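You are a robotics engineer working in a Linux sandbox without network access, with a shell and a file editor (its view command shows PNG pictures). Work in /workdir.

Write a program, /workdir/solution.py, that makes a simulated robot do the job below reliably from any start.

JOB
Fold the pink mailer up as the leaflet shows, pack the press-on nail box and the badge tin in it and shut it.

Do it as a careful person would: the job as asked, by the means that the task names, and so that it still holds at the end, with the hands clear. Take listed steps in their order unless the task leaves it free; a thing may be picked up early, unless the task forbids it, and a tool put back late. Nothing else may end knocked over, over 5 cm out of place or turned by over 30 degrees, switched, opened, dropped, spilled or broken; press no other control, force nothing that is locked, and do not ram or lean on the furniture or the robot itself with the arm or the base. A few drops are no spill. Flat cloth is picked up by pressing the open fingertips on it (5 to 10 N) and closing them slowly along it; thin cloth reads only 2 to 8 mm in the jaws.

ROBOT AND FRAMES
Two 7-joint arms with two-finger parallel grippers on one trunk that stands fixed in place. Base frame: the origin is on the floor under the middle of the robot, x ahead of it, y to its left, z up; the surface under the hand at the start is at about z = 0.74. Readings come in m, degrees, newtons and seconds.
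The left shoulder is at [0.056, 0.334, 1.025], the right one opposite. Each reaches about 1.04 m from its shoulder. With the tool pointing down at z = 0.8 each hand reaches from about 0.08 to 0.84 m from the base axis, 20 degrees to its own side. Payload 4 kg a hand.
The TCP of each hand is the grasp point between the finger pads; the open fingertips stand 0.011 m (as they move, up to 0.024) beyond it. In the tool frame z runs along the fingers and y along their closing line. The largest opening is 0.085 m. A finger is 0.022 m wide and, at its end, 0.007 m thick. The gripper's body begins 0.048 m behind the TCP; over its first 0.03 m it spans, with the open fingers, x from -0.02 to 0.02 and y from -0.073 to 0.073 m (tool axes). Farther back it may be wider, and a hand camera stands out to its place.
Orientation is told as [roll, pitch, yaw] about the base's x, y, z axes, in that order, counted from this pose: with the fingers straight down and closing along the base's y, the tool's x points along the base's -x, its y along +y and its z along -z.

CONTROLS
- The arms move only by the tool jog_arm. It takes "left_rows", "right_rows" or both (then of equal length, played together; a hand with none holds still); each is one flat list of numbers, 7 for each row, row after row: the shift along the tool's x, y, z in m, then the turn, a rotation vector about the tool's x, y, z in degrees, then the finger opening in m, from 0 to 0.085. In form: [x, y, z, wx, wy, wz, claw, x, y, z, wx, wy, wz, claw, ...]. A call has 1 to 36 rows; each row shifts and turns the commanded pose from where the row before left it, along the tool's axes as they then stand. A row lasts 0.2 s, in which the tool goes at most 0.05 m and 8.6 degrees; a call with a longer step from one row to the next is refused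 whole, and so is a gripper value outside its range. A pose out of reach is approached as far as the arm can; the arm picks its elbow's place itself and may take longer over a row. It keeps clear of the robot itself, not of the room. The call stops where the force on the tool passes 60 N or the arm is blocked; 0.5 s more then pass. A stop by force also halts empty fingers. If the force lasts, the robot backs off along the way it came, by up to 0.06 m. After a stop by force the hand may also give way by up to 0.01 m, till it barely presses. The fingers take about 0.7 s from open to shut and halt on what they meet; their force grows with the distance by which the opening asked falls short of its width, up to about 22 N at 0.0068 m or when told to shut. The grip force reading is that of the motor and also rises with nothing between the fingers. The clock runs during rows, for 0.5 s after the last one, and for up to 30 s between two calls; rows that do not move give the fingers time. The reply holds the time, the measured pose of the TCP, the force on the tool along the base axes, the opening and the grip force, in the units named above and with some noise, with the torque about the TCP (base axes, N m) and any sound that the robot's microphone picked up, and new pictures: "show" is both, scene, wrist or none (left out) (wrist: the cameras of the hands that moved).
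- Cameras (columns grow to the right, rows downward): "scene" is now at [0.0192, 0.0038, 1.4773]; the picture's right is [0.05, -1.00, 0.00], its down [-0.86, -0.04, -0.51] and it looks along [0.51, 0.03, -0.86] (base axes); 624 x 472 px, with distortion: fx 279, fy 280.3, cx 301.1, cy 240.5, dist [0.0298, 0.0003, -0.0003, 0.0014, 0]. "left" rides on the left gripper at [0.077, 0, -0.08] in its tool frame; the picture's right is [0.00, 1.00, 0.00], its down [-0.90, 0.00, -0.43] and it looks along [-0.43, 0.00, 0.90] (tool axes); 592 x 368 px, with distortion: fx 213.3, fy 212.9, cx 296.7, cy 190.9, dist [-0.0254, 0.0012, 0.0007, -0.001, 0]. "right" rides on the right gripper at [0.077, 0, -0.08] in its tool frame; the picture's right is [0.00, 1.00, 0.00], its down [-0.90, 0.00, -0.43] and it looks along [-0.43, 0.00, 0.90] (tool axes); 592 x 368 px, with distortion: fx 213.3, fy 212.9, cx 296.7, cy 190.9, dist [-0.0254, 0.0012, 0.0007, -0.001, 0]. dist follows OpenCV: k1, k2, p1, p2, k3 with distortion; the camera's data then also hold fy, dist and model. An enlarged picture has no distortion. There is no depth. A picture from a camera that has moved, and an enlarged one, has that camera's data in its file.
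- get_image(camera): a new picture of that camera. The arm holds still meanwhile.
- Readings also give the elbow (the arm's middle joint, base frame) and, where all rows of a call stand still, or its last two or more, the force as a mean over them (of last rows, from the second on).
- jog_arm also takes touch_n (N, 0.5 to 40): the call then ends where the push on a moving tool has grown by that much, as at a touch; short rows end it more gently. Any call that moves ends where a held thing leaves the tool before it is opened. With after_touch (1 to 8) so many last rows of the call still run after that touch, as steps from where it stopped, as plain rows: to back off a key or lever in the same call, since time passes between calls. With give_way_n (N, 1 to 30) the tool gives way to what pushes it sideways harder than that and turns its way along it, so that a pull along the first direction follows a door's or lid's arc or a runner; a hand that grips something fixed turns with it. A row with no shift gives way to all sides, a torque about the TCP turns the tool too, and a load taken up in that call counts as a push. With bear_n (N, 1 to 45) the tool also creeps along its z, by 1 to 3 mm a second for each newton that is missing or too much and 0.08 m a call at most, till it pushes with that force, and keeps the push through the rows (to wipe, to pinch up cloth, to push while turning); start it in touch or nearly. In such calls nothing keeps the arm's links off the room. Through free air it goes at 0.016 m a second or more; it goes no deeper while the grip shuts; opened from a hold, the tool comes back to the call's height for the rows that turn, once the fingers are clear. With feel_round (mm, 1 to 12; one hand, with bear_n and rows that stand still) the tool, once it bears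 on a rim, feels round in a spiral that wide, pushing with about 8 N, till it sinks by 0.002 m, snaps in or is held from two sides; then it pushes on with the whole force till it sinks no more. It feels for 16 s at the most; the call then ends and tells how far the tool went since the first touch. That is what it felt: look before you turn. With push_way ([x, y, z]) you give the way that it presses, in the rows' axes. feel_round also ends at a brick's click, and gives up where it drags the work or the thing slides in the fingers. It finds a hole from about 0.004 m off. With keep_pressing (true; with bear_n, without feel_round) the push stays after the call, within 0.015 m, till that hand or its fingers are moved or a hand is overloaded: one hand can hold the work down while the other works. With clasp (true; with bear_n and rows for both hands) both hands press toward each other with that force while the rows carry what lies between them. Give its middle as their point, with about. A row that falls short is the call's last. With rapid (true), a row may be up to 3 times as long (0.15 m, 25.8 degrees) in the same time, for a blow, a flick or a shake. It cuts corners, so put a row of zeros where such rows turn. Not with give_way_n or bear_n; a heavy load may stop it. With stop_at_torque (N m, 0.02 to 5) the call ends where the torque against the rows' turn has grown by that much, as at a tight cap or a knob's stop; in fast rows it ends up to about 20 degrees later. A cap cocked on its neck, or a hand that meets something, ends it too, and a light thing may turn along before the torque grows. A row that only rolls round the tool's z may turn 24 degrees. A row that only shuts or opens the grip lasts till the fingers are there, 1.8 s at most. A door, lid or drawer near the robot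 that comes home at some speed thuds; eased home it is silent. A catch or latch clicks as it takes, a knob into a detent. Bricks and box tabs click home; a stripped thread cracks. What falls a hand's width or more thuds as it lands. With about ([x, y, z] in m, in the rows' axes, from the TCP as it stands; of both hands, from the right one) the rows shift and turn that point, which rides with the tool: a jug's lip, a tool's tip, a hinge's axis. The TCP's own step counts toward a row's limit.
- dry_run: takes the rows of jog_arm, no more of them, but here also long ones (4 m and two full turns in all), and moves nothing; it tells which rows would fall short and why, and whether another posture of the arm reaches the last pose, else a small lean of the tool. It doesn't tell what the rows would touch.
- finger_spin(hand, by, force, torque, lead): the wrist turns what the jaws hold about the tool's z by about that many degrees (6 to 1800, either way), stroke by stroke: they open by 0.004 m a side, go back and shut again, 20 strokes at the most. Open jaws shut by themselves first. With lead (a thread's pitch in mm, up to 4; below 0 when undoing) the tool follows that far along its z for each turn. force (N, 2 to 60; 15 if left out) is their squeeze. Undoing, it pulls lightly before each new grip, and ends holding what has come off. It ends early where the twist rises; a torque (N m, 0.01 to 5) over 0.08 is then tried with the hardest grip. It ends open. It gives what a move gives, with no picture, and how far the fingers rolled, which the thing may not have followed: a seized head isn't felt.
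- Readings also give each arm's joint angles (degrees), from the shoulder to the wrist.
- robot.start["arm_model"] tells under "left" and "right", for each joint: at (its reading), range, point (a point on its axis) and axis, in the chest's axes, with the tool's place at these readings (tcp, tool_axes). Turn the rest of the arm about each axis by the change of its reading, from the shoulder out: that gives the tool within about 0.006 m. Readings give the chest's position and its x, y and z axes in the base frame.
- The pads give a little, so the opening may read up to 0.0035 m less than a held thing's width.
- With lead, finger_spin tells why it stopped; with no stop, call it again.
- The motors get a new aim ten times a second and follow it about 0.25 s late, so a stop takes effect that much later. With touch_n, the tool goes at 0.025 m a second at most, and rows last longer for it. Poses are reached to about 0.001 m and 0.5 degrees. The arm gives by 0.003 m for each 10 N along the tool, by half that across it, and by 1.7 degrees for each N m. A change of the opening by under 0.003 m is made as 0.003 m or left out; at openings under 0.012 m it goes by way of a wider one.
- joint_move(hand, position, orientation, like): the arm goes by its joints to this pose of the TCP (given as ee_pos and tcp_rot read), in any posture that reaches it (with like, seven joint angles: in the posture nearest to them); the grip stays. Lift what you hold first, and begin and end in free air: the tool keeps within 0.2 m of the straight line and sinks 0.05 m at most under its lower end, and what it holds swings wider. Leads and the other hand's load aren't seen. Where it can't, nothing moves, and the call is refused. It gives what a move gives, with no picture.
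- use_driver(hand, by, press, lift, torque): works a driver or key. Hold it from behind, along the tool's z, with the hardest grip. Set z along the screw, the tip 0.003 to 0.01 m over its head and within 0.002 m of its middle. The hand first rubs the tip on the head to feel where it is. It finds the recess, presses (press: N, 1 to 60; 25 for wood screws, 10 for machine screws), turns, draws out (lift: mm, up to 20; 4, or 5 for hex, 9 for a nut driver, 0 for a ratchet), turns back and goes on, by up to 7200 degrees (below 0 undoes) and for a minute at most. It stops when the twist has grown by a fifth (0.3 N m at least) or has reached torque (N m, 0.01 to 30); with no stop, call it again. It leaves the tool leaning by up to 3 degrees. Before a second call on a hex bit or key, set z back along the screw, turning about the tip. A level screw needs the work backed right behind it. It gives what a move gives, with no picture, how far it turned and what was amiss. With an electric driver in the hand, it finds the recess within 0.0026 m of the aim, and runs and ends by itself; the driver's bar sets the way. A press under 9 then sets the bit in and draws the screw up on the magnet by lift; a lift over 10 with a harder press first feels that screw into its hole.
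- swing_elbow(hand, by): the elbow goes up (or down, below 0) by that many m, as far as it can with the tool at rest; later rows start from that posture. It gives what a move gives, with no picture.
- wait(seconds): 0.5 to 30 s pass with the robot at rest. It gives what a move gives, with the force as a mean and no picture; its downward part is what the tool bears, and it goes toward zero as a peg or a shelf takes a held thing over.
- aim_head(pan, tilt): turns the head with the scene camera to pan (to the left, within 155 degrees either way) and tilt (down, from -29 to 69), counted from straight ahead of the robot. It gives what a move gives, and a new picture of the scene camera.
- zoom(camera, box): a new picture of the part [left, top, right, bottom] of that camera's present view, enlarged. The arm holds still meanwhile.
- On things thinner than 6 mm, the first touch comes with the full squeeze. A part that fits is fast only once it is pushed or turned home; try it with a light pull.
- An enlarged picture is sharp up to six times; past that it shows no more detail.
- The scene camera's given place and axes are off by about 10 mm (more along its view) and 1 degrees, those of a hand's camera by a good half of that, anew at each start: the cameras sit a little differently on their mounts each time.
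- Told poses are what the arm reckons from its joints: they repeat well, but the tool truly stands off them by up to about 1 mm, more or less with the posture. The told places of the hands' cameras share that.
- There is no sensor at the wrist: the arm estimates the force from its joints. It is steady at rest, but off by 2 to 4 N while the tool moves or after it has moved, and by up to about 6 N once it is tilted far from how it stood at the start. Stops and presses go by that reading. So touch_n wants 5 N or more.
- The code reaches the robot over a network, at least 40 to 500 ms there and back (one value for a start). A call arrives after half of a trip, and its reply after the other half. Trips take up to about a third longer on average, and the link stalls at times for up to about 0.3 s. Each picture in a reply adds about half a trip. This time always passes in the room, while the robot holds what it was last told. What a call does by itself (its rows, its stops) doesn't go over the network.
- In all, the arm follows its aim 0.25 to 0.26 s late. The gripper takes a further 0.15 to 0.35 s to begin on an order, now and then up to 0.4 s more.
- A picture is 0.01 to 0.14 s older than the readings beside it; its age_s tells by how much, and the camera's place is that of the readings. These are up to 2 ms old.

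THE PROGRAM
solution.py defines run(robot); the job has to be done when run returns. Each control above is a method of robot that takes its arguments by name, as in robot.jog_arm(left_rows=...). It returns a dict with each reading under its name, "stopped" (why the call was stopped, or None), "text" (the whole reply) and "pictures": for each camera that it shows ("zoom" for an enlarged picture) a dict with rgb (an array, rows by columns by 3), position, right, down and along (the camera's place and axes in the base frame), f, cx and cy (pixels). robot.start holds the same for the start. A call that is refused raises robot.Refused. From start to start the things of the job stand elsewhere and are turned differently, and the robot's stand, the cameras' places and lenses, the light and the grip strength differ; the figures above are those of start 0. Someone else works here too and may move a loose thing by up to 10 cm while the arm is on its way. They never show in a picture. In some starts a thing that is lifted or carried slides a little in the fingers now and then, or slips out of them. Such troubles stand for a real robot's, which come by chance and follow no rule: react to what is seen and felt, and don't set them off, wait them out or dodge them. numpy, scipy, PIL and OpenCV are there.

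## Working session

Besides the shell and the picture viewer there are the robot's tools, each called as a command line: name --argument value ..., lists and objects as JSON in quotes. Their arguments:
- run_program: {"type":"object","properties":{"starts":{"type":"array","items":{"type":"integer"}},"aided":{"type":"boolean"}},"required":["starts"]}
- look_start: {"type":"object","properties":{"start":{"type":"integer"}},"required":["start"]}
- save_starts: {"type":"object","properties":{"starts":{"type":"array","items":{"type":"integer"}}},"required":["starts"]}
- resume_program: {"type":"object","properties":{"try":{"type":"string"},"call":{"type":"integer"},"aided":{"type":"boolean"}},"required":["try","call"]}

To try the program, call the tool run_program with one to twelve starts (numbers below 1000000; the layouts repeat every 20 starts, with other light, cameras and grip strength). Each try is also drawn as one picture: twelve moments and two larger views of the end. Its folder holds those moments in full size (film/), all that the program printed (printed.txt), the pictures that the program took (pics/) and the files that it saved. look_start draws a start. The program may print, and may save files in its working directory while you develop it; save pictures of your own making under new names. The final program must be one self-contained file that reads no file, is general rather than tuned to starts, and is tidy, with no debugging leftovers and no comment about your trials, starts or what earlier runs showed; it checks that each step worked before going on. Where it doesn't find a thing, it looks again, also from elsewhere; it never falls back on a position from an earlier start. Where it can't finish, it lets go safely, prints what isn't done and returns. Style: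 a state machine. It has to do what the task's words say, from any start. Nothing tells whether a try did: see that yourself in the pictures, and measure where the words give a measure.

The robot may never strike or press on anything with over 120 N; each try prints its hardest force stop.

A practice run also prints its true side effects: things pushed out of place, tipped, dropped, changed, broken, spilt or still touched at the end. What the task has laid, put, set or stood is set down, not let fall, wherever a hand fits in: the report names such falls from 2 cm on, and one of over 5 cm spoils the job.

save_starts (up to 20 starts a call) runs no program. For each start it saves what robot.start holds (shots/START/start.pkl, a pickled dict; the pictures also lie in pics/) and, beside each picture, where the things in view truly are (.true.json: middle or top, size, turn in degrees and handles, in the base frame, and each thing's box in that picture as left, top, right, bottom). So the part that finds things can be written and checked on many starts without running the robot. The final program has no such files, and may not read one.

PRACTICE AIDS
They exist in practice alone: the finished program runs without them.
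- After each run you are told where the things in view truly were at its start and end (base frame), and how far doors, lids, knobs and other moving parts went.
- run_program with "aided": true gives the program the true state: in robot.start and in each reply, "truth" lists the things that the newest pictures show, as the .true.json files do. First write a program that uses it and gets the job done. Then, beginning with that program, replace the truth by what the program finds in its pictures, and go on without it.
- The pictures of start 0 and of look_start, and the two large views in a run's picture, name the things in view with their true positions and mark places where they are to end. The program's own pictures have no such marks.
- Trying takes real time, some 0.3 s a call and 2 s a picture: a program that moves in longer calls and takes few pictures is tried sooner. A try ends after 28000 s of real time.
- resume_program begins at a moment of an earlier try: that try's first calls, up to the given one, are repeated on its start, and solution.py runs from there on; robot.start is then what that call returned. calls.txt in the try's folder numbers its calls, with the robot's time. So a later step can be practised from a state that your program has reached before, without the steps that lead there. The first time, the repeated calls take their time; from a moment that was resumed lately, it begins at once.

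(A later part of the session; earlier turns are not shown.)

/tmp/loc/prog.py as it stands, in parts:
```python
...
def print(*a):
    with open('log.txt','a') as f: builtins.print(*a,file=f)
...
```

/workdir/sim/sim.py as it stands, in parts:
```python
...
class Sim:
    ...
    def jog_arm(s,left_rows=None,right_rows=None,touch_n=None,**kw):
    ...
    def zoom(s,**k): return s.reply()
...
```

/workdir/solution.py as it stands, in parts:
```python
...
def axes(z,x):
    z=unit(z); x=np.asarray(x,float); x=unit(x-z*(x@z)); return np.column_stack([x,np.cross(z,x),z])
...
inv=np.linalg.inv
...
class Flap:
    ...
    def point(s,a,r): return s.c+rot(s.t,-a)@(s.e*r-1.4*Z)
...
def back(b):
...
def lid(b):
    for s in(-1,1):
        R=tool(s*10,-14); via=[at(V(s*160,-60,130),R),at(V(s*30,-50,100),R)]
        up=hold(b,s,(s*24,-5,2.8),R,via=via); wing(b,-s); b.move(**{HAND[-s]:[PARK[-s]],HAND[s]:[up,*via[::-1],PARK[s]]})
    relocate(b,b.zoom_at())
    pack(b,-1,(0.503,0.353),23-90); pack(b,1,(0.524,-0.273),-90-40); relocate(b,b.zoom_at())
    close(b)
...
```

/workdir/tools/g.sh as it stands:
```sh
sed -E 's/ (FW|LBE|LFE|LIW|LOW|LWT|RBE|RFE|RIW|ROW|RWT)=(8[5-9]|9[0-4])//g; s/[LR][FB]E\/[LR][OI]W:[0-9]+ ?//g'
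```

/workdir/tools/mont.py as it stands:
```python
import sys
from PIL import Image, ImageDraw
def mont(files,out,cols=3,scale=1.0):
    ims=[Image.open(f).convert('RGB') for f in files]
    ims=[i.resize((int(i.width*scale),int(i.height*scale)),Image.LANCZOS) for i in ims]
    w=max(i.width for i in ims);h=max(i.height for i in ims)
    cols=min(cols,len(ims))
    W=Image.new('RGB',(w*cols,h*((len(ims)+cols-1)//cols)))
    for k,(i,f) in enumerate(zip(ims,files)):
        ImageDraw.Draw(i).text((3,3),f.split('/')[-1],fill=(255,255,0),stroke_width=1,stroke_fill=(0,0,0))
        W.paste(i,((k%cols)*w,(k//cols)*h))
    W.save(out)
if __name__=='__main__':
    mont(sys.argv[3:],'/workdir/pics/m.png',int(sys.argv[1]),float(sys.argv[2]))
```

View /workdir/pics/m.png

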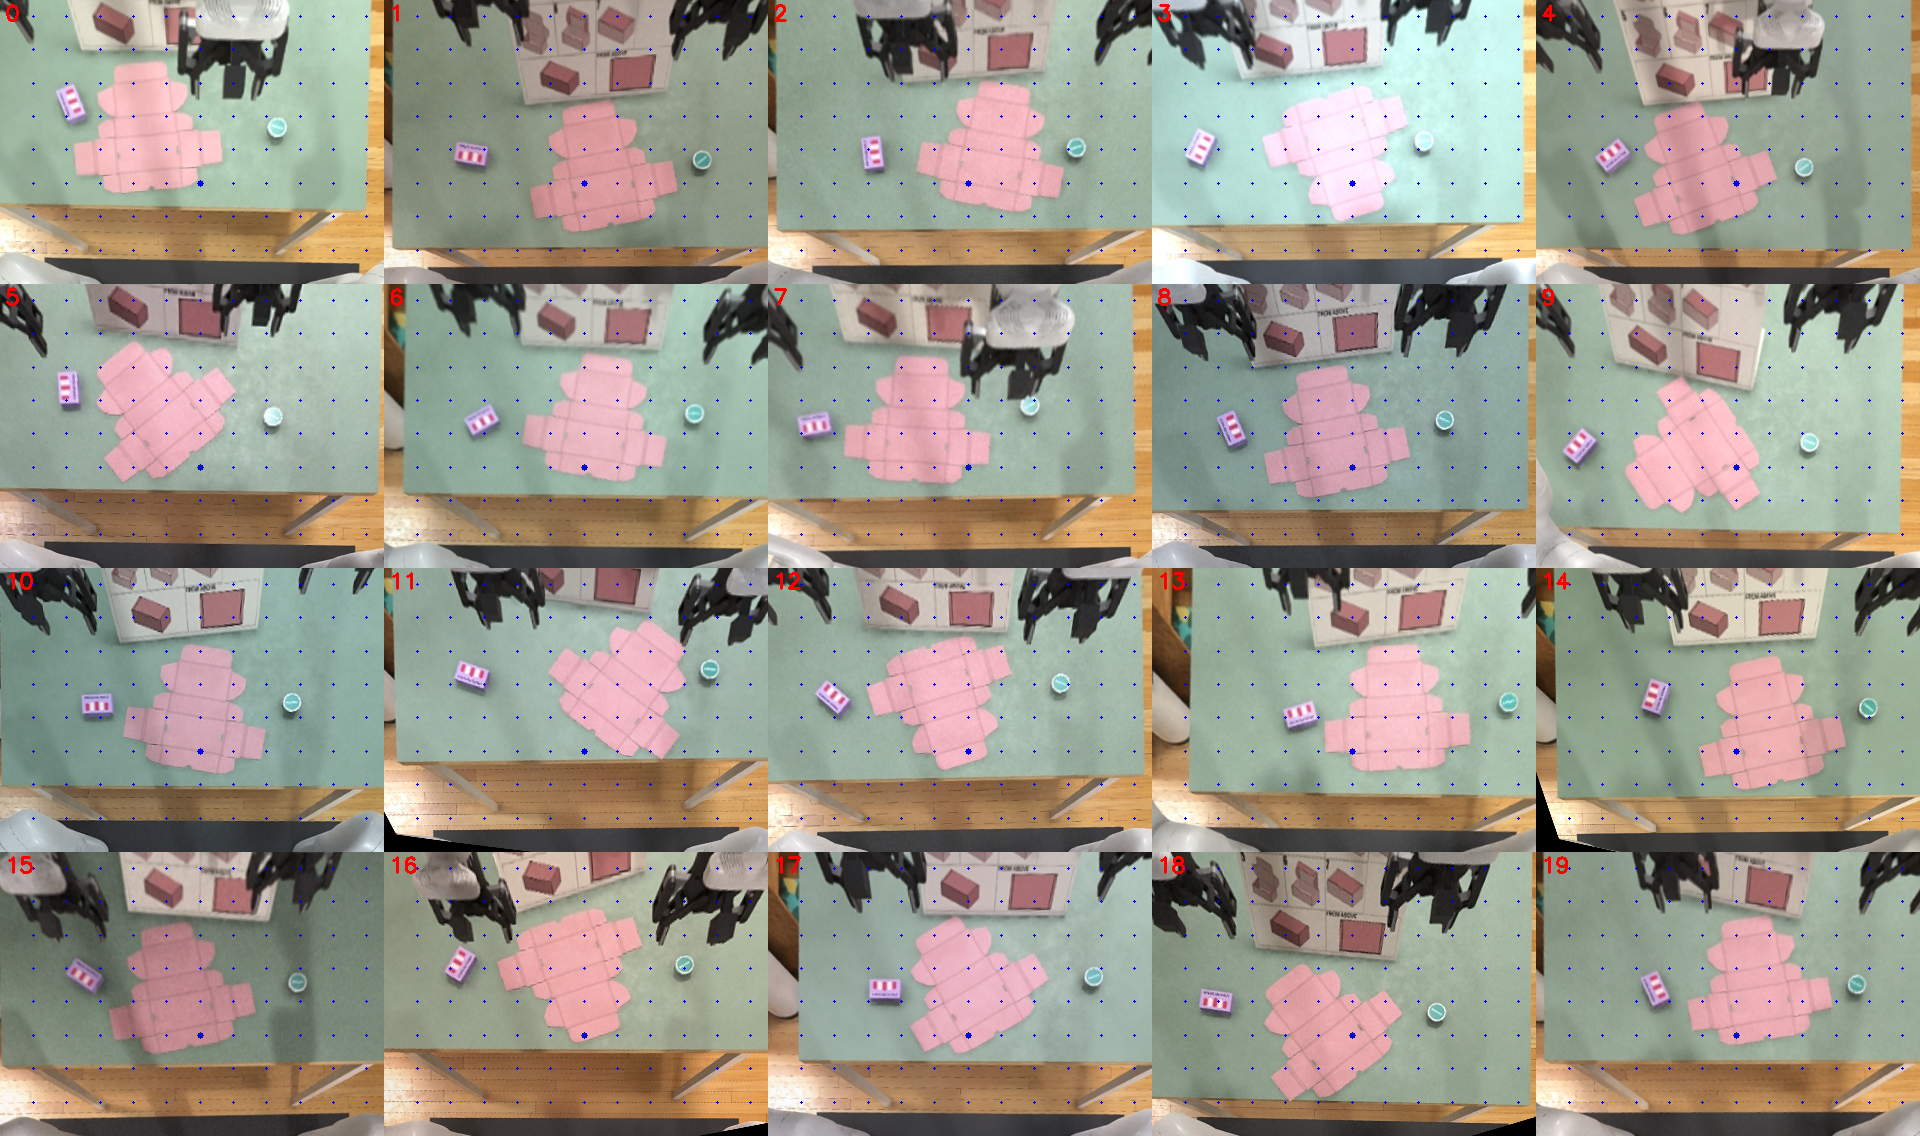

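```bash
cd /workdir; ls runs/002_start0/pics | head -40; ls runs/026_start8/pics | wc -l; ls runs/026_start8/pics | head -6;  ls runs/028_start8/pics | grep png | tr '\n' ' '; cat runs/026_start8/pics/$(ls runs/026_start8/pics | grep 'zoom.*json' | head -1); ls runs/026_start8 pics; cat runs/028_start8/log.txt | sh tools/g.sh | grep LOOK | cut -c1-100
```

```text
000_left.json
000_left.png
000_right.json
000_right.png
000_scene.json
000_scene.png
004_scene.json
004_scene.png
005_zoom.json
005_zoom.png
006_zoom.json
006_zoom.png
007_zoom.json
007_zoom.png
008_zoom.json
008_zoom.png
009_zoom.json
009_zoom.png
010_zoom.json
010_zoom.png
013_left.json
013_left.png
014_zoom.json
014_zoom.png
015_zoom.json
015_zoom.png
016_zoom.json
016_zoom.png
017_zoom.json
017_zoom.png
018_zoom.json
018_zoom.png
108
011_zoom.json
011_zoom.png
012_scene.json
012_scene.png
021_zoom.json
021_zoom.png
201_zoom.png 202_scene.png 203_zoom.png 208_zoom.png 210_zoom.png 214_zoom.png 216_zoom.png 222_zoom.png 225_zoom.png 228_zoom.png 230_zoom.png 232_zoom.png 238_zoom.png 240_zoom.png 242_zoom.png 248_zoom.png 250_zoom.png 252_zoom.png 253_zoom.png 257_zoom.png 261_zoom.png 263_zoom.png 266_zoom.png 268_zoom.png 270_zoom.png 272_zoom.png 276_zoom.png 278_zoom.png 280_zoom.png 282_zoom.png {"position": [0.0086, -0.0024, 1.4683], "right": [-0.0378, -0.9993, 0.0], "down": [-0.9169, 0.0347, -0.3976], "along": [0.3973, -0.015, -0.9176], "f": 971.8, "cx": 310.9, "cy": 281.2, "age_s": 0.051}pics:
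all0.png
all1.png
m.png
m1.png

runs/026_start8:
calls.txt
film
film.png
joints.txt
log.txt
pics
printed.txt
solution.py
LOOK 40 372.8 BW=91 L=8 RLW=32 |-0 0 1 y-90.0 t0
LOOK 100 375.4 BW=91 L=3 RLW=101 |1 0 1 y-90.0 t0
LOOK pinch 384.3 BW=89 L=-3 RLW=170 |1 0 1 y-90.0 t0
LOOK rel 388.7 BW=89 RLW=100 |1 0 1 y-90.0 t0
LOOK 40 402.5 BW=91 L=8 LLW=31 RLW=100 |-0 -1 1 y-90.0 t0
LOOK 100 405.1 BW=91 LLW=105 RLW=100 |-0 -1 1 y-90.0 t0
LOOK pinch 414.0 BW=89 L=-3 LLW=172 RLW=100 |-1 -1 1 y-90.0 t0
LOOK rel 418.4 BW=89 LLW=102 RLW=100 |-1 -1 1 y-90.0 t0
LOOK over 433.6 BW=89 LLW=102 RLW=100 |-0 -0 1 y-90.0 t0
LOOK down 436.9 BW=89 LLW=102 |-0 -0 1 y-90.0 t0
LOOK rel 441.6 LLW=102 RLW=100 |-0 -0 1 y-90.0 t0
LOOK over 453.2 BW=89 LLW=102 RLW=100 |-0 -0 1 y-90.0 t0
LOOK down 456.4 BW=89 RLW=100 |-0 -0 1 y-90.0 t0
LOOK rel 461.1 LLW=102 RLW=100 |-0 -0 1 y-90.0 t0
LOOK grip 473.1 BW=90 LLW=102 RLW=100 |-0 -0 1 y-89.0 t0
LOOK pinch 482.5 BW=91 L=9 LLW=102 RLW=100 TF=90 |0 1 1 y-89.0 t0
LOOK rel 486.9 BW=91 LLW=102 RLW=100 TF=51 |1 1 1 y-89.0 t0
LOOK 25 493.6 BW=91 L=24 LLW=102 RLW=100 TF=97 |1 1 1 y-89.0 t0
LOOK 55 496.2 BW=91 L=52 LLW=102 RLW=100 TF=116 |1 2 1 y-89.0 t0
LOOK 68 498.6 BW=91 L=68 LLW=102 RLW=100 TF=111 |1 2 1 y-89.0 t0
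LOOK 85 501.9 BW=91 L=85 LLW=102 RLW=100 TF=95 |1 -6 1 y-89.0 t0
LOOK home 506.8 BW=91 L=92 LLW=102 RLW=100 TF=88 |1 -6 1 y-89.0 t0
LOOK rel 509.7 BW=91 L=92 LLW=102 RLW=100 TF=88 |1 -6 1 y-89.0 t0
LOOK rel 516.1 BW=91 L=92 LLW=102 RLW=100 TF=88 |1 -6 1 y-89.0 t0
LOOK done 520.7 LLW=102 RLW=100 |1 -6 1 y-89.0 t0
```

```bash
cd /workdir; ls runs/026_start8/pics | grep png | tr '\n' ' '; python - <<'E'
from PIL import Image
for f in ['runs/002_start0/pics/005_zoom.png','runs/026_start8/pics/021_zoom.png']: print(Image.open(f).size)
E
python tools/mont.py 3 0.8 runs/002_start0/pics/00{5,6,7}_zoom.png runs/002_start0/pics/013_left.png runs/028_start8/pics/{203,232}_zoom.png
```

```text
011_zoom.png 012_scene.png 021_zoom.png 023_zoom.png 026_zoom.png 031_zoom.png 033_zoom.png 045_zoom.png 047_zoom.png 050_zoom.png 052_zoom.png 055_zoom.png 059_zoom.png 062_zoom.png 068_zoom.png 070_zoom.png 074_zoom.png 079_scene.png 080_zoom.png 086_zoom.png 090_zoom.png 092_zoom.png 096_zoom.png 099_zoom.png 102_zoom.png 109_zoom.png 113_zoom.png 115_zoom.png 119_zoom.png 122_zoom.png 125_zoom.png 130_zoom.png 132_zoom.png 135_zoom.png 138_zoom.png 140_zoom.png 149_zoom.png 152_zoom.png 154_zoom.png 157_zoom.png 159_zoom.png 163_zoom.png 167_zoom.png 169_zoom.png 172_zoom.png 174_zoom.png 177_zoom.png 184_zoom.png 186_zoom.png 188_zoom.png 190_zoom.png 192_zoom.png 196_zoom.png 199_zoom.png (624, 471)
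(624, 471)
```

View /workdir/pics/m.png

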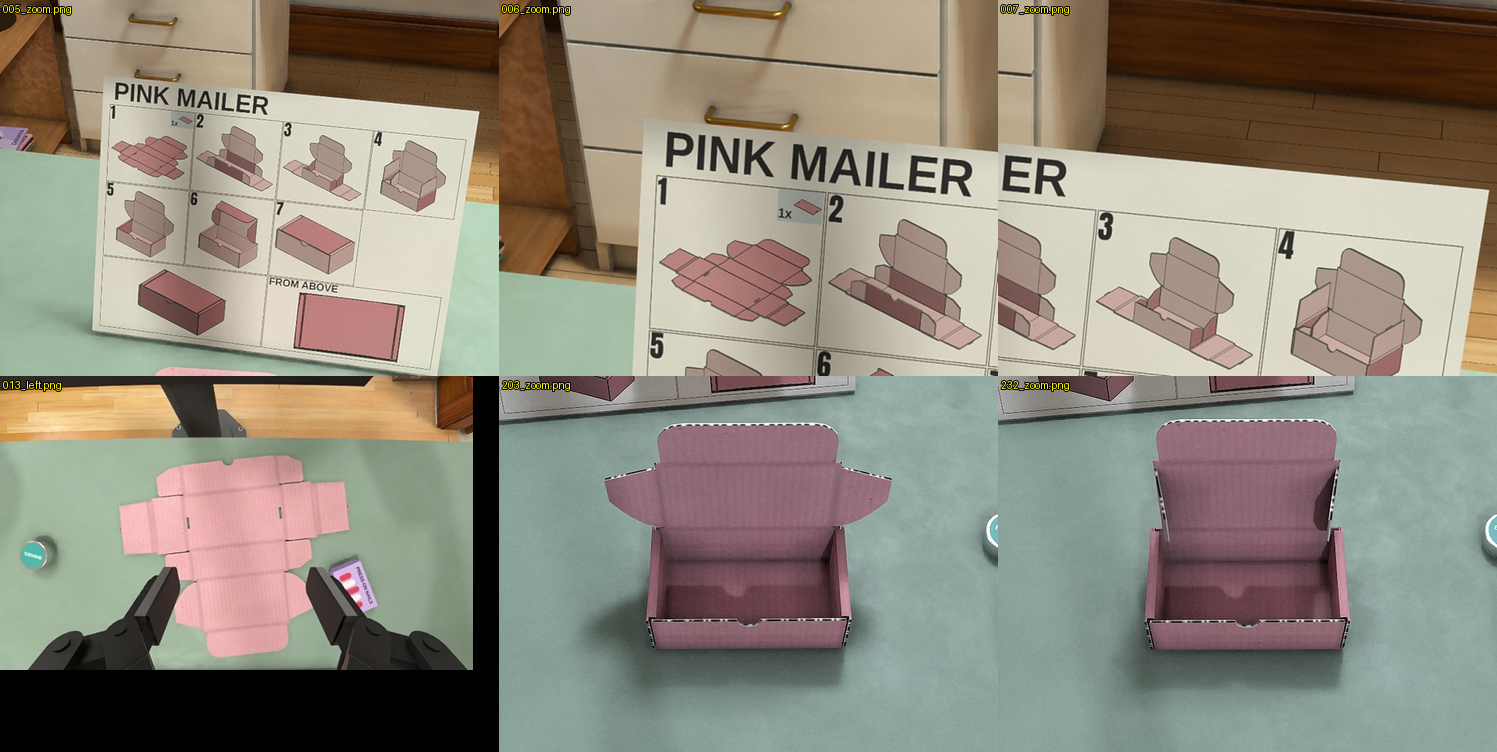

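```bash
cd /workdir; python tools/mont.py 3 0.85 runs/026_start8/pics/{033,074,080,125,159}_zoom.png runs/028_start8/pics/{240,252,266,282}_zoom.png
```

```text
(no output)
```

View /workdir/pics/m.png

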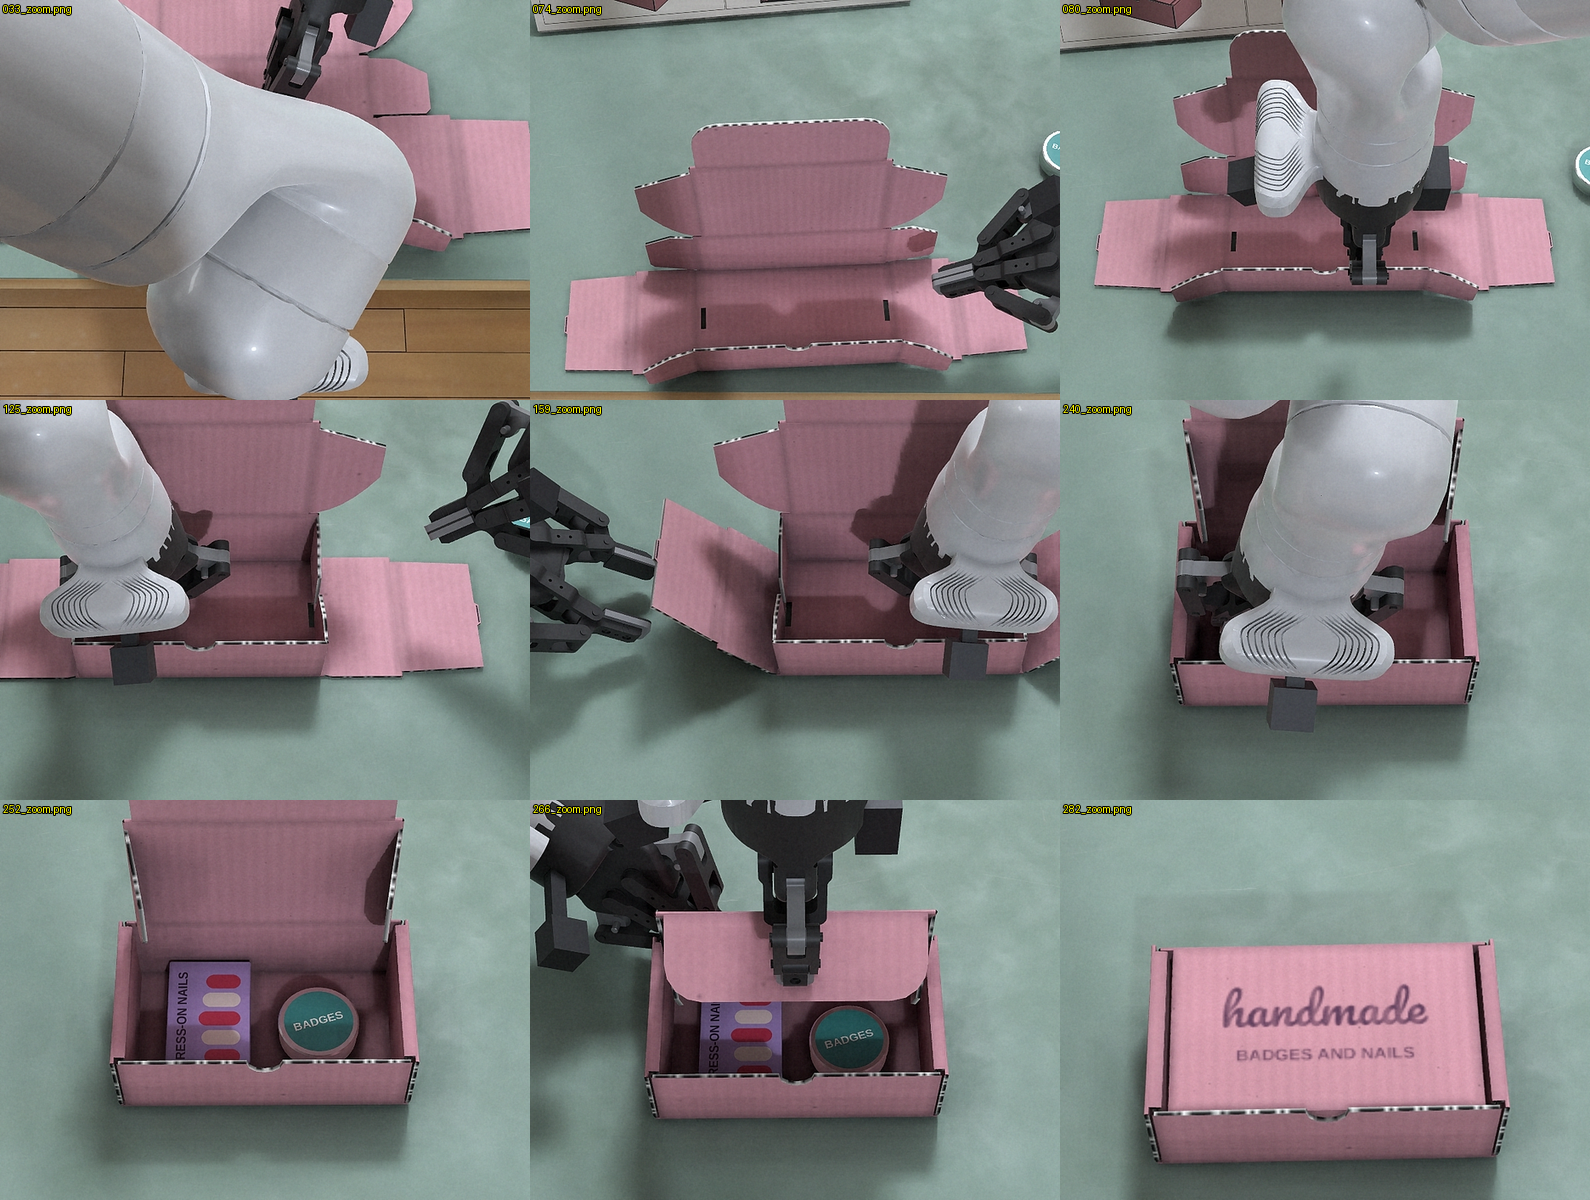

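```bash
mkdir -p /workdir/src; cd /workdir; cat > src/a_geom.py <<'E'
"""Fold a roll-end mailer from its flat blank, pack two things in it and shut it.

Lengths are in mm and angles in degrees. The table frame is the robot's base frame raised to the
table top. The mailer frame lies under the middle of the mailer's floor, with x to its right end
and y toward its lid. One hand pins the mailer down while the other folds; every crease is bent
well past its final angle and held there, because the card springs back.
"""
import re
from collections import Counter
from enum import Enum
from functools import partial
from typing import NamedTuple

import cv2
import numpy as np
from scipy.ndimage import map_coordinates
from scipy.optimize import least_squares
from scipy.spatial.transform import Rotation

TABLE_TOP = np.array([0.0, 0.0, 740.0])
X, Y, Z = np.eye(3)
LEFT, RIGHT = SIDES = (-1, 1)
FRONT, BACK = ENDS = (-1, 1)
SIDE_NAME = {LEFT: "left", RIGHT: "right"}
END_NAME = {FRONT: "front", BACK: "back"}


class StepFailed(Exception):
    """A step went wrong; it may be tried again."""


# ---------------------------------------------------------------- geometry

def vec(*values):
    return np.array(values, float)


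def unit(vectors):
    return vectors / (np.linalg.norm(vectors, axis=-1, keepdims=True) + 1e-12)


def turn(axis, degrees):
    return cv2.Rodrigues(unit(axis) * np.radians(degrees))[0]


def frame(origin=(0, 0, 0), rotation=np.eye(3)):
    matrix = np.eye(4)
    matrix[:3, :3], matrix[:3, 3] = rotation, origin
    return matrix


def on_table(x, y, yaw):
    return frame((x, y, 0), turn(Z, yaw))


def apply(matrix, points):
    return np.asarray(points, float) @ matrix[:3, :3].T + matrix[:3, 3]


def wrap(degrees, period=360):
    return (degrees + period / 2) % period - period / 2


def from_base(position):
    """A position as the robot tells it, in the table frame."""
    return np.array(position) * 1000 - TABLE_TOP


E
cat > src/c_arms.py <<'E'
# ---------------------------------------------------------------- arms

FINGERS_DOWN = np.diag([-1.0, 1.0, -1.0])
FINGER_HALF_WIDTH, FINGER_THICKNESS = 11, 7
ROW_SECONDS, ROWS_PER_CALL = 0.2, 36
HOME_JOINTS = [-75, 36, -93, 108, 37, 78, 62]


class Pose(NamedTuple):
    """Where a hand's TCP is and how far its fingers are open."""
    tcp: np.ndarray
    opening: float

    def plus(self, x=0, y=0, z=0):
        return self.within(frame((x, y, z)))

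    def within(self, parent):
        return Pose(parent @ self.tcp, self.opening)


def pointing(along, camera):
    """Tool axes with the fingers along one direction and the camera toward another."""
    along = unit(along)
    camera = unit(camera - along * (camera @ along))
    return np.column_stack([camera, np.cross(along, camera), along])


def leaning(to_x=0, to_y=0, camera=-Y):
    """Tool axes with the fingers down and the wrist leaning toward +x and +y."""
    return pointing(-vec(np.tan(np.radians(to_x)), np.tan(np.radians(to_y)), 1), camera)


def tips_at(point, axes, opening=0):
    """The pose with the middle of the fingertips, which advance as they shut, at a point."""
    beyond_tcp = np.sqrt(57.5 ** 2 - (opening / 2 - 5.5) ** 2) - 33
    return Pose(frame(vec(*point) - axes[:, 2] * beyond_tcp, axes), opening)


def touching(point, normal, axes):
    """The pose in which the shut fingertips just meet a face when they move along its normal."""
    reach = FINGER_HALF_WIDTH * abs(axes[:, 0] @ normal) + FINGER_THICKNESS * abs(axes[:, 1] @ normal)
    return tips_at(vec(*point) - normal * reach, axes)


HOME = {side: tips_at((380, -side * 420, 232), leaning(camera=side * Y)) for side in SIDES}


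class Arms:
    """Moves both hands through poses given in the frame `work`, and remembers the way back."""

    def __init__(self, robot):
        self.robot = robot
        self.readings = robot.start
        self.work = frame()
        self.aim = {side: Pose(self.measured(side), np.clip(self.opening(side), 0, 85)) for side in SIDES}
        self.trail = []
        self.clicks = 0

    def measured(self, side):
        name = SIDE_NAME[side]
        turned = Rotation.from_euler("xyz", self.readings[name + "_tcp_rot"], degrees=True)
        return frame(from_base(self.readings[name + "_ee_pos"]), turned.as_matrix() @ FINGERS_DOWN)

    def opening(self, side):
        return self.readings[SIDE_NAME[side] + "_opening"] * 1000

    def lag(self, side):
        """How far the hand is pushed off its aim, along the work axes."""
        return (self.measured(side) - self.aim[side].tcp)[:3, 3] @ self.work[:3, :3]

    def note(self, reply):
        self.readings = reply
        self.clicks += bool(re.search(r"heard:.*click", reply["text"]))
        return reply

    def wait(self, seconds):
        self.note(self.robot.wait(seconds=seconds))

    def go(self, side, way, speed=200, spin=40):
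        self.move({side: way}, speed, spin)

    def move(self, ways, speed=200, spin=40):
        """Take each hand through its poses; a plain number in place of a pose is an opening."""
        self.play({side: self.rows(side, way, speed, spin) for side, way in ways.items()})

    def rows(self, side, way, speed, spin):
        """One pose in the table frame for each row of the way."""
        rows = [self.aim[side]]
        for goal in way:
            last = rows[-1]
            goal = goal.within(self.work) if isinstance(goal, Pose) else Pose(last.tcp, goal)
            shift = (goal.tcp - last.tcp)[:3, 3]
            axis = Rotation.from_matrix(last.tcp[:3, :3].T @ goal.tcp[:3, :3]).as_rotvec(degrees=True)
            angle = np.linalg.norm(axis)
            count = max(1, int(np.ceil(max(np.linalg.norm(shift) / speed, angle / spin) / ROW_SECONDS - 1e-6)))
            for part in np.arange(1, count + 1) / count:
                tcp = frame(last.tcp[:3, 3] + shift * part, last.tcp[:3, :3] @ turn(axis, angle * part))
                rows.append(Pose(tcp, last.opening + (goal.opening - last.opening) * part))
        return rows[1:]

    def play(self, rows):
        """Send rows to the robot, and take them up again where a flap sliding off the fingers stops them."""
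        count = max(map(len, rows.values()))
        rows = {side: poses + poses[-1:] * (count - len(poses)) for side, poses in rows.items()}
        done = 0
        while done < count:
            before = dict(self.aim)
            batch = {side: poses[done:done + ROWS_PER_CALL] for side, poses in rows.items()}
            stop = self.send(batch)
            row = re.search(r"row (\d+)", stop or "")
            played = int(row[1]) if row else ROWS_PER_CALL
            self.trail.append({side: [before[side], *poses[:played - 1]] for side, poses in batch.items()})
            done += played
            if row and "left the tool" in stop:
                stop = self.send({side: [batch[side][played - 1] if side in batch else before[side]]
                                  for side in SIDES})
            if stop:
                raise StepFailed(stop)

    def send(self, rows):
        """One call of jog_arm; gives the reason why it fell short, if it did."""
        numbers = {}
        for side, poses in rows.items():
            flat = numbers[SIDE_NAME[side] + "_rows"] = []
            for last, pose in zip([self.aim[side], *poses], poses):
                step = np.linalg.inv(last.tcp) @ pose.tcp
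                turned = Rotation.from_matrix(step[:3, :3]).as_rotvec(degrees=True)
                flat += [*(step[:3, 3] / 1000).tolist(), *turned.tolist(), round(float(pose.opening) / 1000, 5)]
        reply = self.note(self.robot.jog_arm(**numbers))
        self.aim.update({side: poses[-1] for side, poses in rows.items()})
        stop = reply["stopped"] or ("a pose was out of reach" if "out of reach" in reply["text"] else None)
        if stop:
            for side in SIDES if reply["stopped"] else rows:
                self.aim[side] = Pose(self.measured(side), self.aim[side].opening)
        return stop

    def back_out(self):
        """Retrace all moves since the hands were last at home."""
        self.work = frame()
        for batch in self.trail[::-1]:
            self.move({side: poses[::-1] for side, poses in batch.items()})

    def go_home(self):
        """Bring both hands out of the head camera's view, with the arms in their usual posture."""
        self.work = frame()
        away = [side for side in SIDES if not np.allclose(self.aim[side].tcp, HOME[side].tcp, atol=3)]
        if away:
            self.move({side: [HOME[side]] for side in away}, speed=240)
        for side in away:
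            self.take_posture(side)
        self.trail = []

    def take_posture(self, side):
        name, home = SIDE_NAME[side], HOME[side].tcp
        if np.abs(np.subtract(self.readings[name + "_joint angles"], HOME_JOINTS)).max() > 12:
            angles = Rotation.from_matrix(home[:3, :3] @ FINGERS_DOWN).as_euler("xyz", degrees=True)
            self.note(self.robot.joint_move(hand=name, position=((home[:3, 3] + TABLE_TOP) / 1000).tolist(),
                                            orientation=angles.tolist(), like=HOME_JOINTS))
            self.aim[side] = Pose(self.measured(side), self.aim[side].opening)

    def get_ready(self):
        """Go home from any posture: aside first, where the arms have room to swing round."""
        self.work = frame()
        self.move({side: [Pose(frame(HOME[side].tcp[:3, 3], self.aim[side].tcp[:3, :3]), 0)] for side in SIDES})
        for side in SIDES:
            self.take_posture(side)
        self.trail = []


E
cat > dev/spy.py <<'E'


# ---- development only
import builtins, json
np.set_printoptions(precision=1, suppress=True, linewidth=200)
def log(*a):
    with open('log.txt', 'a') as f: builtins.print(*a, file=f)
class Spy:
    def __init__(s, r):
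        s.r = r; s.start = r.start; s.Refused = r.Refused; s.T = {}; s.n = 0; s.t = 0; s.keep('start', r.start)
    def keep(s, name, r):
        s.t = r.get('t', s.t); s.fresh = r.get('truth') or getattr(s, 'fresh', [])
        for t in r.get('truth') or []: s.T[t['name'].replace('pink mailer ', '')] = t
        with open('calls.jsonl', 'a') as f:
            builtins.print(json.dumps(dict({k: v for k, v in r.items() if k not in ('pictures', 'text', 'arm_model', 'M')}, call=name, n=s.n), default=lambda o: np.asarray(o).tolist()), file=f)
        extra = [l for l in r.get('text', '').split('\n') if not l.startswith(('t:', 'left_', 'right_', 'chest', 'head', 'stopped', 'stops so'))]
        if name in ('jog_arm', 'joint_move', 'wait') and (extra or r['stopped']): log('   !!', s.n, s.t, name, r['stopped'], extra)
    def __getattr__(s, name):
        if name == 'fresh': raise AttributeError
        def call(**kw):
            s.n += 1
            try: r = getattr(s.r, name)(**kw)
            except s.Refused as e: log('   REFUSED', name, e); raise
            s.keep(name, r); return r
        return call
E
cat > dev/v1.py <<'E'
def run(robot):
    robot=Spy(robot); a=Arms(robot); J=lambda t:log(t,robot.t,[a.readings[h+'_joint angles'] for h in('left','right')],[np.round((a.measured(s)-HOME[s].tcp)[:3,3],1) for s in SIDES])
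    J('start')
    try: a.get_ready()
    except StepFailed as e:
        log(e)
        for s in SIDES: a.take_posture(s)
    J('home')
    a.move({s:[HOME[s].plus(z=10),HOME[s]] for s in SIDES}); J('again')
    robot.aim_head(pan=0,tilt=57)
    robot.zoom(camera='scene',box=[80,64,544,415]); robot.zoom(camera='scene',box=[170,130,450,342])
    t=robot.T['pink mailer']; c=apply(on_table(*np.array(t['centre'][:2])*1000,t['yaw']),(0,30,0))
    for s in SIDES:
        a.work=on_table(min(c[0],560),c[1],-90)
        for az in(0,70,-70):
            a.go(s,[tips_at((s*90,0,140),leaning(camera=turn(Z,az)@(-s*X)))]); a.wait(0.5); robot.get_image(camera=SIDE_NAME[s]); log('lag',a.lag(s))
        it=[v for k,v in robot.T.items() if ('nail' if s<0 else 'tin') in k][0]; a.work=on_table(*np.array(it['centre'][:2])*1000,-90)
        a.go(s,[tips_at((0,0,70),leaning(camera=-s*X),85)]); a.wait(0.5); robot.get_image(camera=SIDE_NAME[s])
        a.go_home(); J('back')
E
cat src/a_geom.py src/c_arms.py dev/spy.py dev/v1.py > solution.py; python -c "import solution"; python - <<'E'
import json,glob,pickle
for k in range(20):
    T=json.load(open(f'/workdir/shots/{k}/pics/000_scene.true.json'))
    T=T if isinstance(T,list) else T.get('things',T)
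    st=pickle.load(open(f'/workdir/shots/{k}/start.pkl','rb'))
    print(k,[(t['name'][:9],t.get('centre'),t.get('yaw')) for t in T if not t['name'].startswith('pink mailer ')], [round(x) for x in st['left_joint angles']][:3],[round(x) for x in st['right_joint angles']][:3])
E
```

```text
0 [('pink mail', [0.474, 0.161, 0.741], -84.0), ('press-on ', [0.604, 0.382, 0.749], 23.0), ('badge tin', [0.543, -0.21, 0.749], -105.0)] [-46, 54, -96] [39, 17, -5]
1 [('pink mail', [0.39, -0.058, 0.741], -79.0), ('press-on ', [0.489, 0.329, 0.749], -100.0), ('badge tin', [0.468, -0.342, 0.749], -52.0)] [-3, 30, -39] [-22, 33, -62]
2 [('pink mail', [0.445, -0.069, 0.741], -101.0), ('press-on ', [0.49, 0.276, 0.749], 7.0), ('badge tin', [0.501, -0.319, 0.749], -73.0)] [14, 24, -27] [-40, 36, -82]
3 [('pink mail', [0.544, 0.036, 0.741], 106.0), ('press-on ', [0.493, 0.433, 0.749], -27.0), ('badge tin', [0.504, -0.224, 0.749], -86.0)] [-15, 24, -41] [2, 34, -39]
4 [('pink mail', [0.399, 0.094, 0.741], -70.0), ('press-on ', [0.492, 0.37, 0.749], 130.0), ('badge tin', [0.458, -0.2, 0.749], -54.0)] [-36, 30, -62] [20, 26, -22]
5 [('pink mail', [0.51, 0.091, 0.741], -51.0), ('press-on ', [0.605, 0.385, 0.749], -176.0), ('badge tin', [0.529, -0.21, 0.749], -109.0)] [-50, 39, -93] [10, 36, -31]
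6 [('pink mail', [0.483, -0.013, 0.741], -99.0), ('press-on ', [0.534, 0.325, 0.749], -60.0), ('badge tin', [0.558, -0.309, 0.749], -93.0)] [-11, 30, -47] [-37, 38, -80]
7 [('pink mail', [0.473, 0.16, 0.741], -94.0), ('press-on ', [0.531, 0.457, 0.749], -81.0), ('badge tin', [0.572, -0.171, 0.749], -69.0)] [117, -38, 77] [35, 16, -10]
8 [('pink mail', [0.43, 0.044, 0.741], -79.0), ('press-on ', [0.503, 0.353, 0.749], 23.0), ('badge tin', [0.524, -0.273, 0.749], -112.0)] [-24, 30, -56] [-2, 20, -40]
9 [('pink mail', [0.48, 0.105, 0.742], 35.0), ('press-on ', [0.455, 0.484, 0.749], 141.0), ('badge tin', [0.478, -0.195, 0.749], -109.0)] [30, 25, 57] [9, 21, -30]
10 [('pink mail', [0.43, 0.021, 0.741], -99.0), ('press-on ', [0.508, 0.314, 0.749], -87.0), ('badge tin', [0.512, -0.272, 0.749], -86.0)] [-29, 29, -60] [-24, 31, -64]
11 [('pink mail', [0.535, -0.09, 0.741], -128.0), ('press-on ', [0.615, 0.33, 0.749], 71.0), ('badge tin', [0.622, -0.37, 0.749], -95.0)] [5, 31, -28] [-23, 28, -53]
12 [('pink mail', [0.61, 0.084, 0.741], 106.0), ('press-on ', [0.558, 0.399, 0.749], 49.0), ('badge tin', [0.585, -0.276, 0.749], -113.0)] [-37, 25, -66] [-6, 20, -44]
13 [('pink mail', [0.451, -0.106, 0.741], -86.0), ('press-on ', [0.494, 0.18, 0.749], 107.0), ('badge tin', [0.533, -0.423, 0.749], -76.0)] [9, 35, -30] [-47, 33, -86]
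14 [('pink mail', [0.415, -0.12, 0.741], -78.0), ('press-on ', [0.555, 0.221, 0.749], 160.0), ('badge tin', [0.519, -0.399, 0.749], -130.0)] [5, 32, -29] [-40, 36, -82]
15 [('pink mail', [0.475, 0.032, 0.741], -80.0), ('press-on ', [0.577, 0.316, 0.749], -125.0), ('badge tin', [0.549, -0.309, 0.749], -94.0)] [-22, 31, -53] [-4, 32, -41]
16 [('pink mail', [0.655, 0.044, 0.741], 108.0), ('press-on ', [0.613, 0.365, 0.749], 149.0), ('badge tin', [0.612, -0.295, 0.749], -59.0)] [-13, 30, -44] [-10, 17, -45]
17 [('pink mail', [0.493, -0.027, 0.741], -59.0), ('press-on ', [0.524, 0.252, 0.749], 90.0), ('badge tin', [0.56, -0.359, 0.749], -70.0)] [5, 18, -30] [-37, 33, -78]
18 [('pink mail', [0.386, 0.053, 0.741], -51.0), ('press-on ', [0.502, 0.409, 0.749], -97.0), ('badge tin', [0.484, -0.238, 0.749], -120.0)] [-41, 30, -72] [14, 22, -25]
19 [('pink mail', [0.489, -0.08, 0.741], -81.0), ('press-on ', [0.525, 0.231, 0.749], 25.0), ('badge tin', [0.537, -0.366, 0.749], -118.0)] [10, 36, -30] [-41, 36, -83]
```

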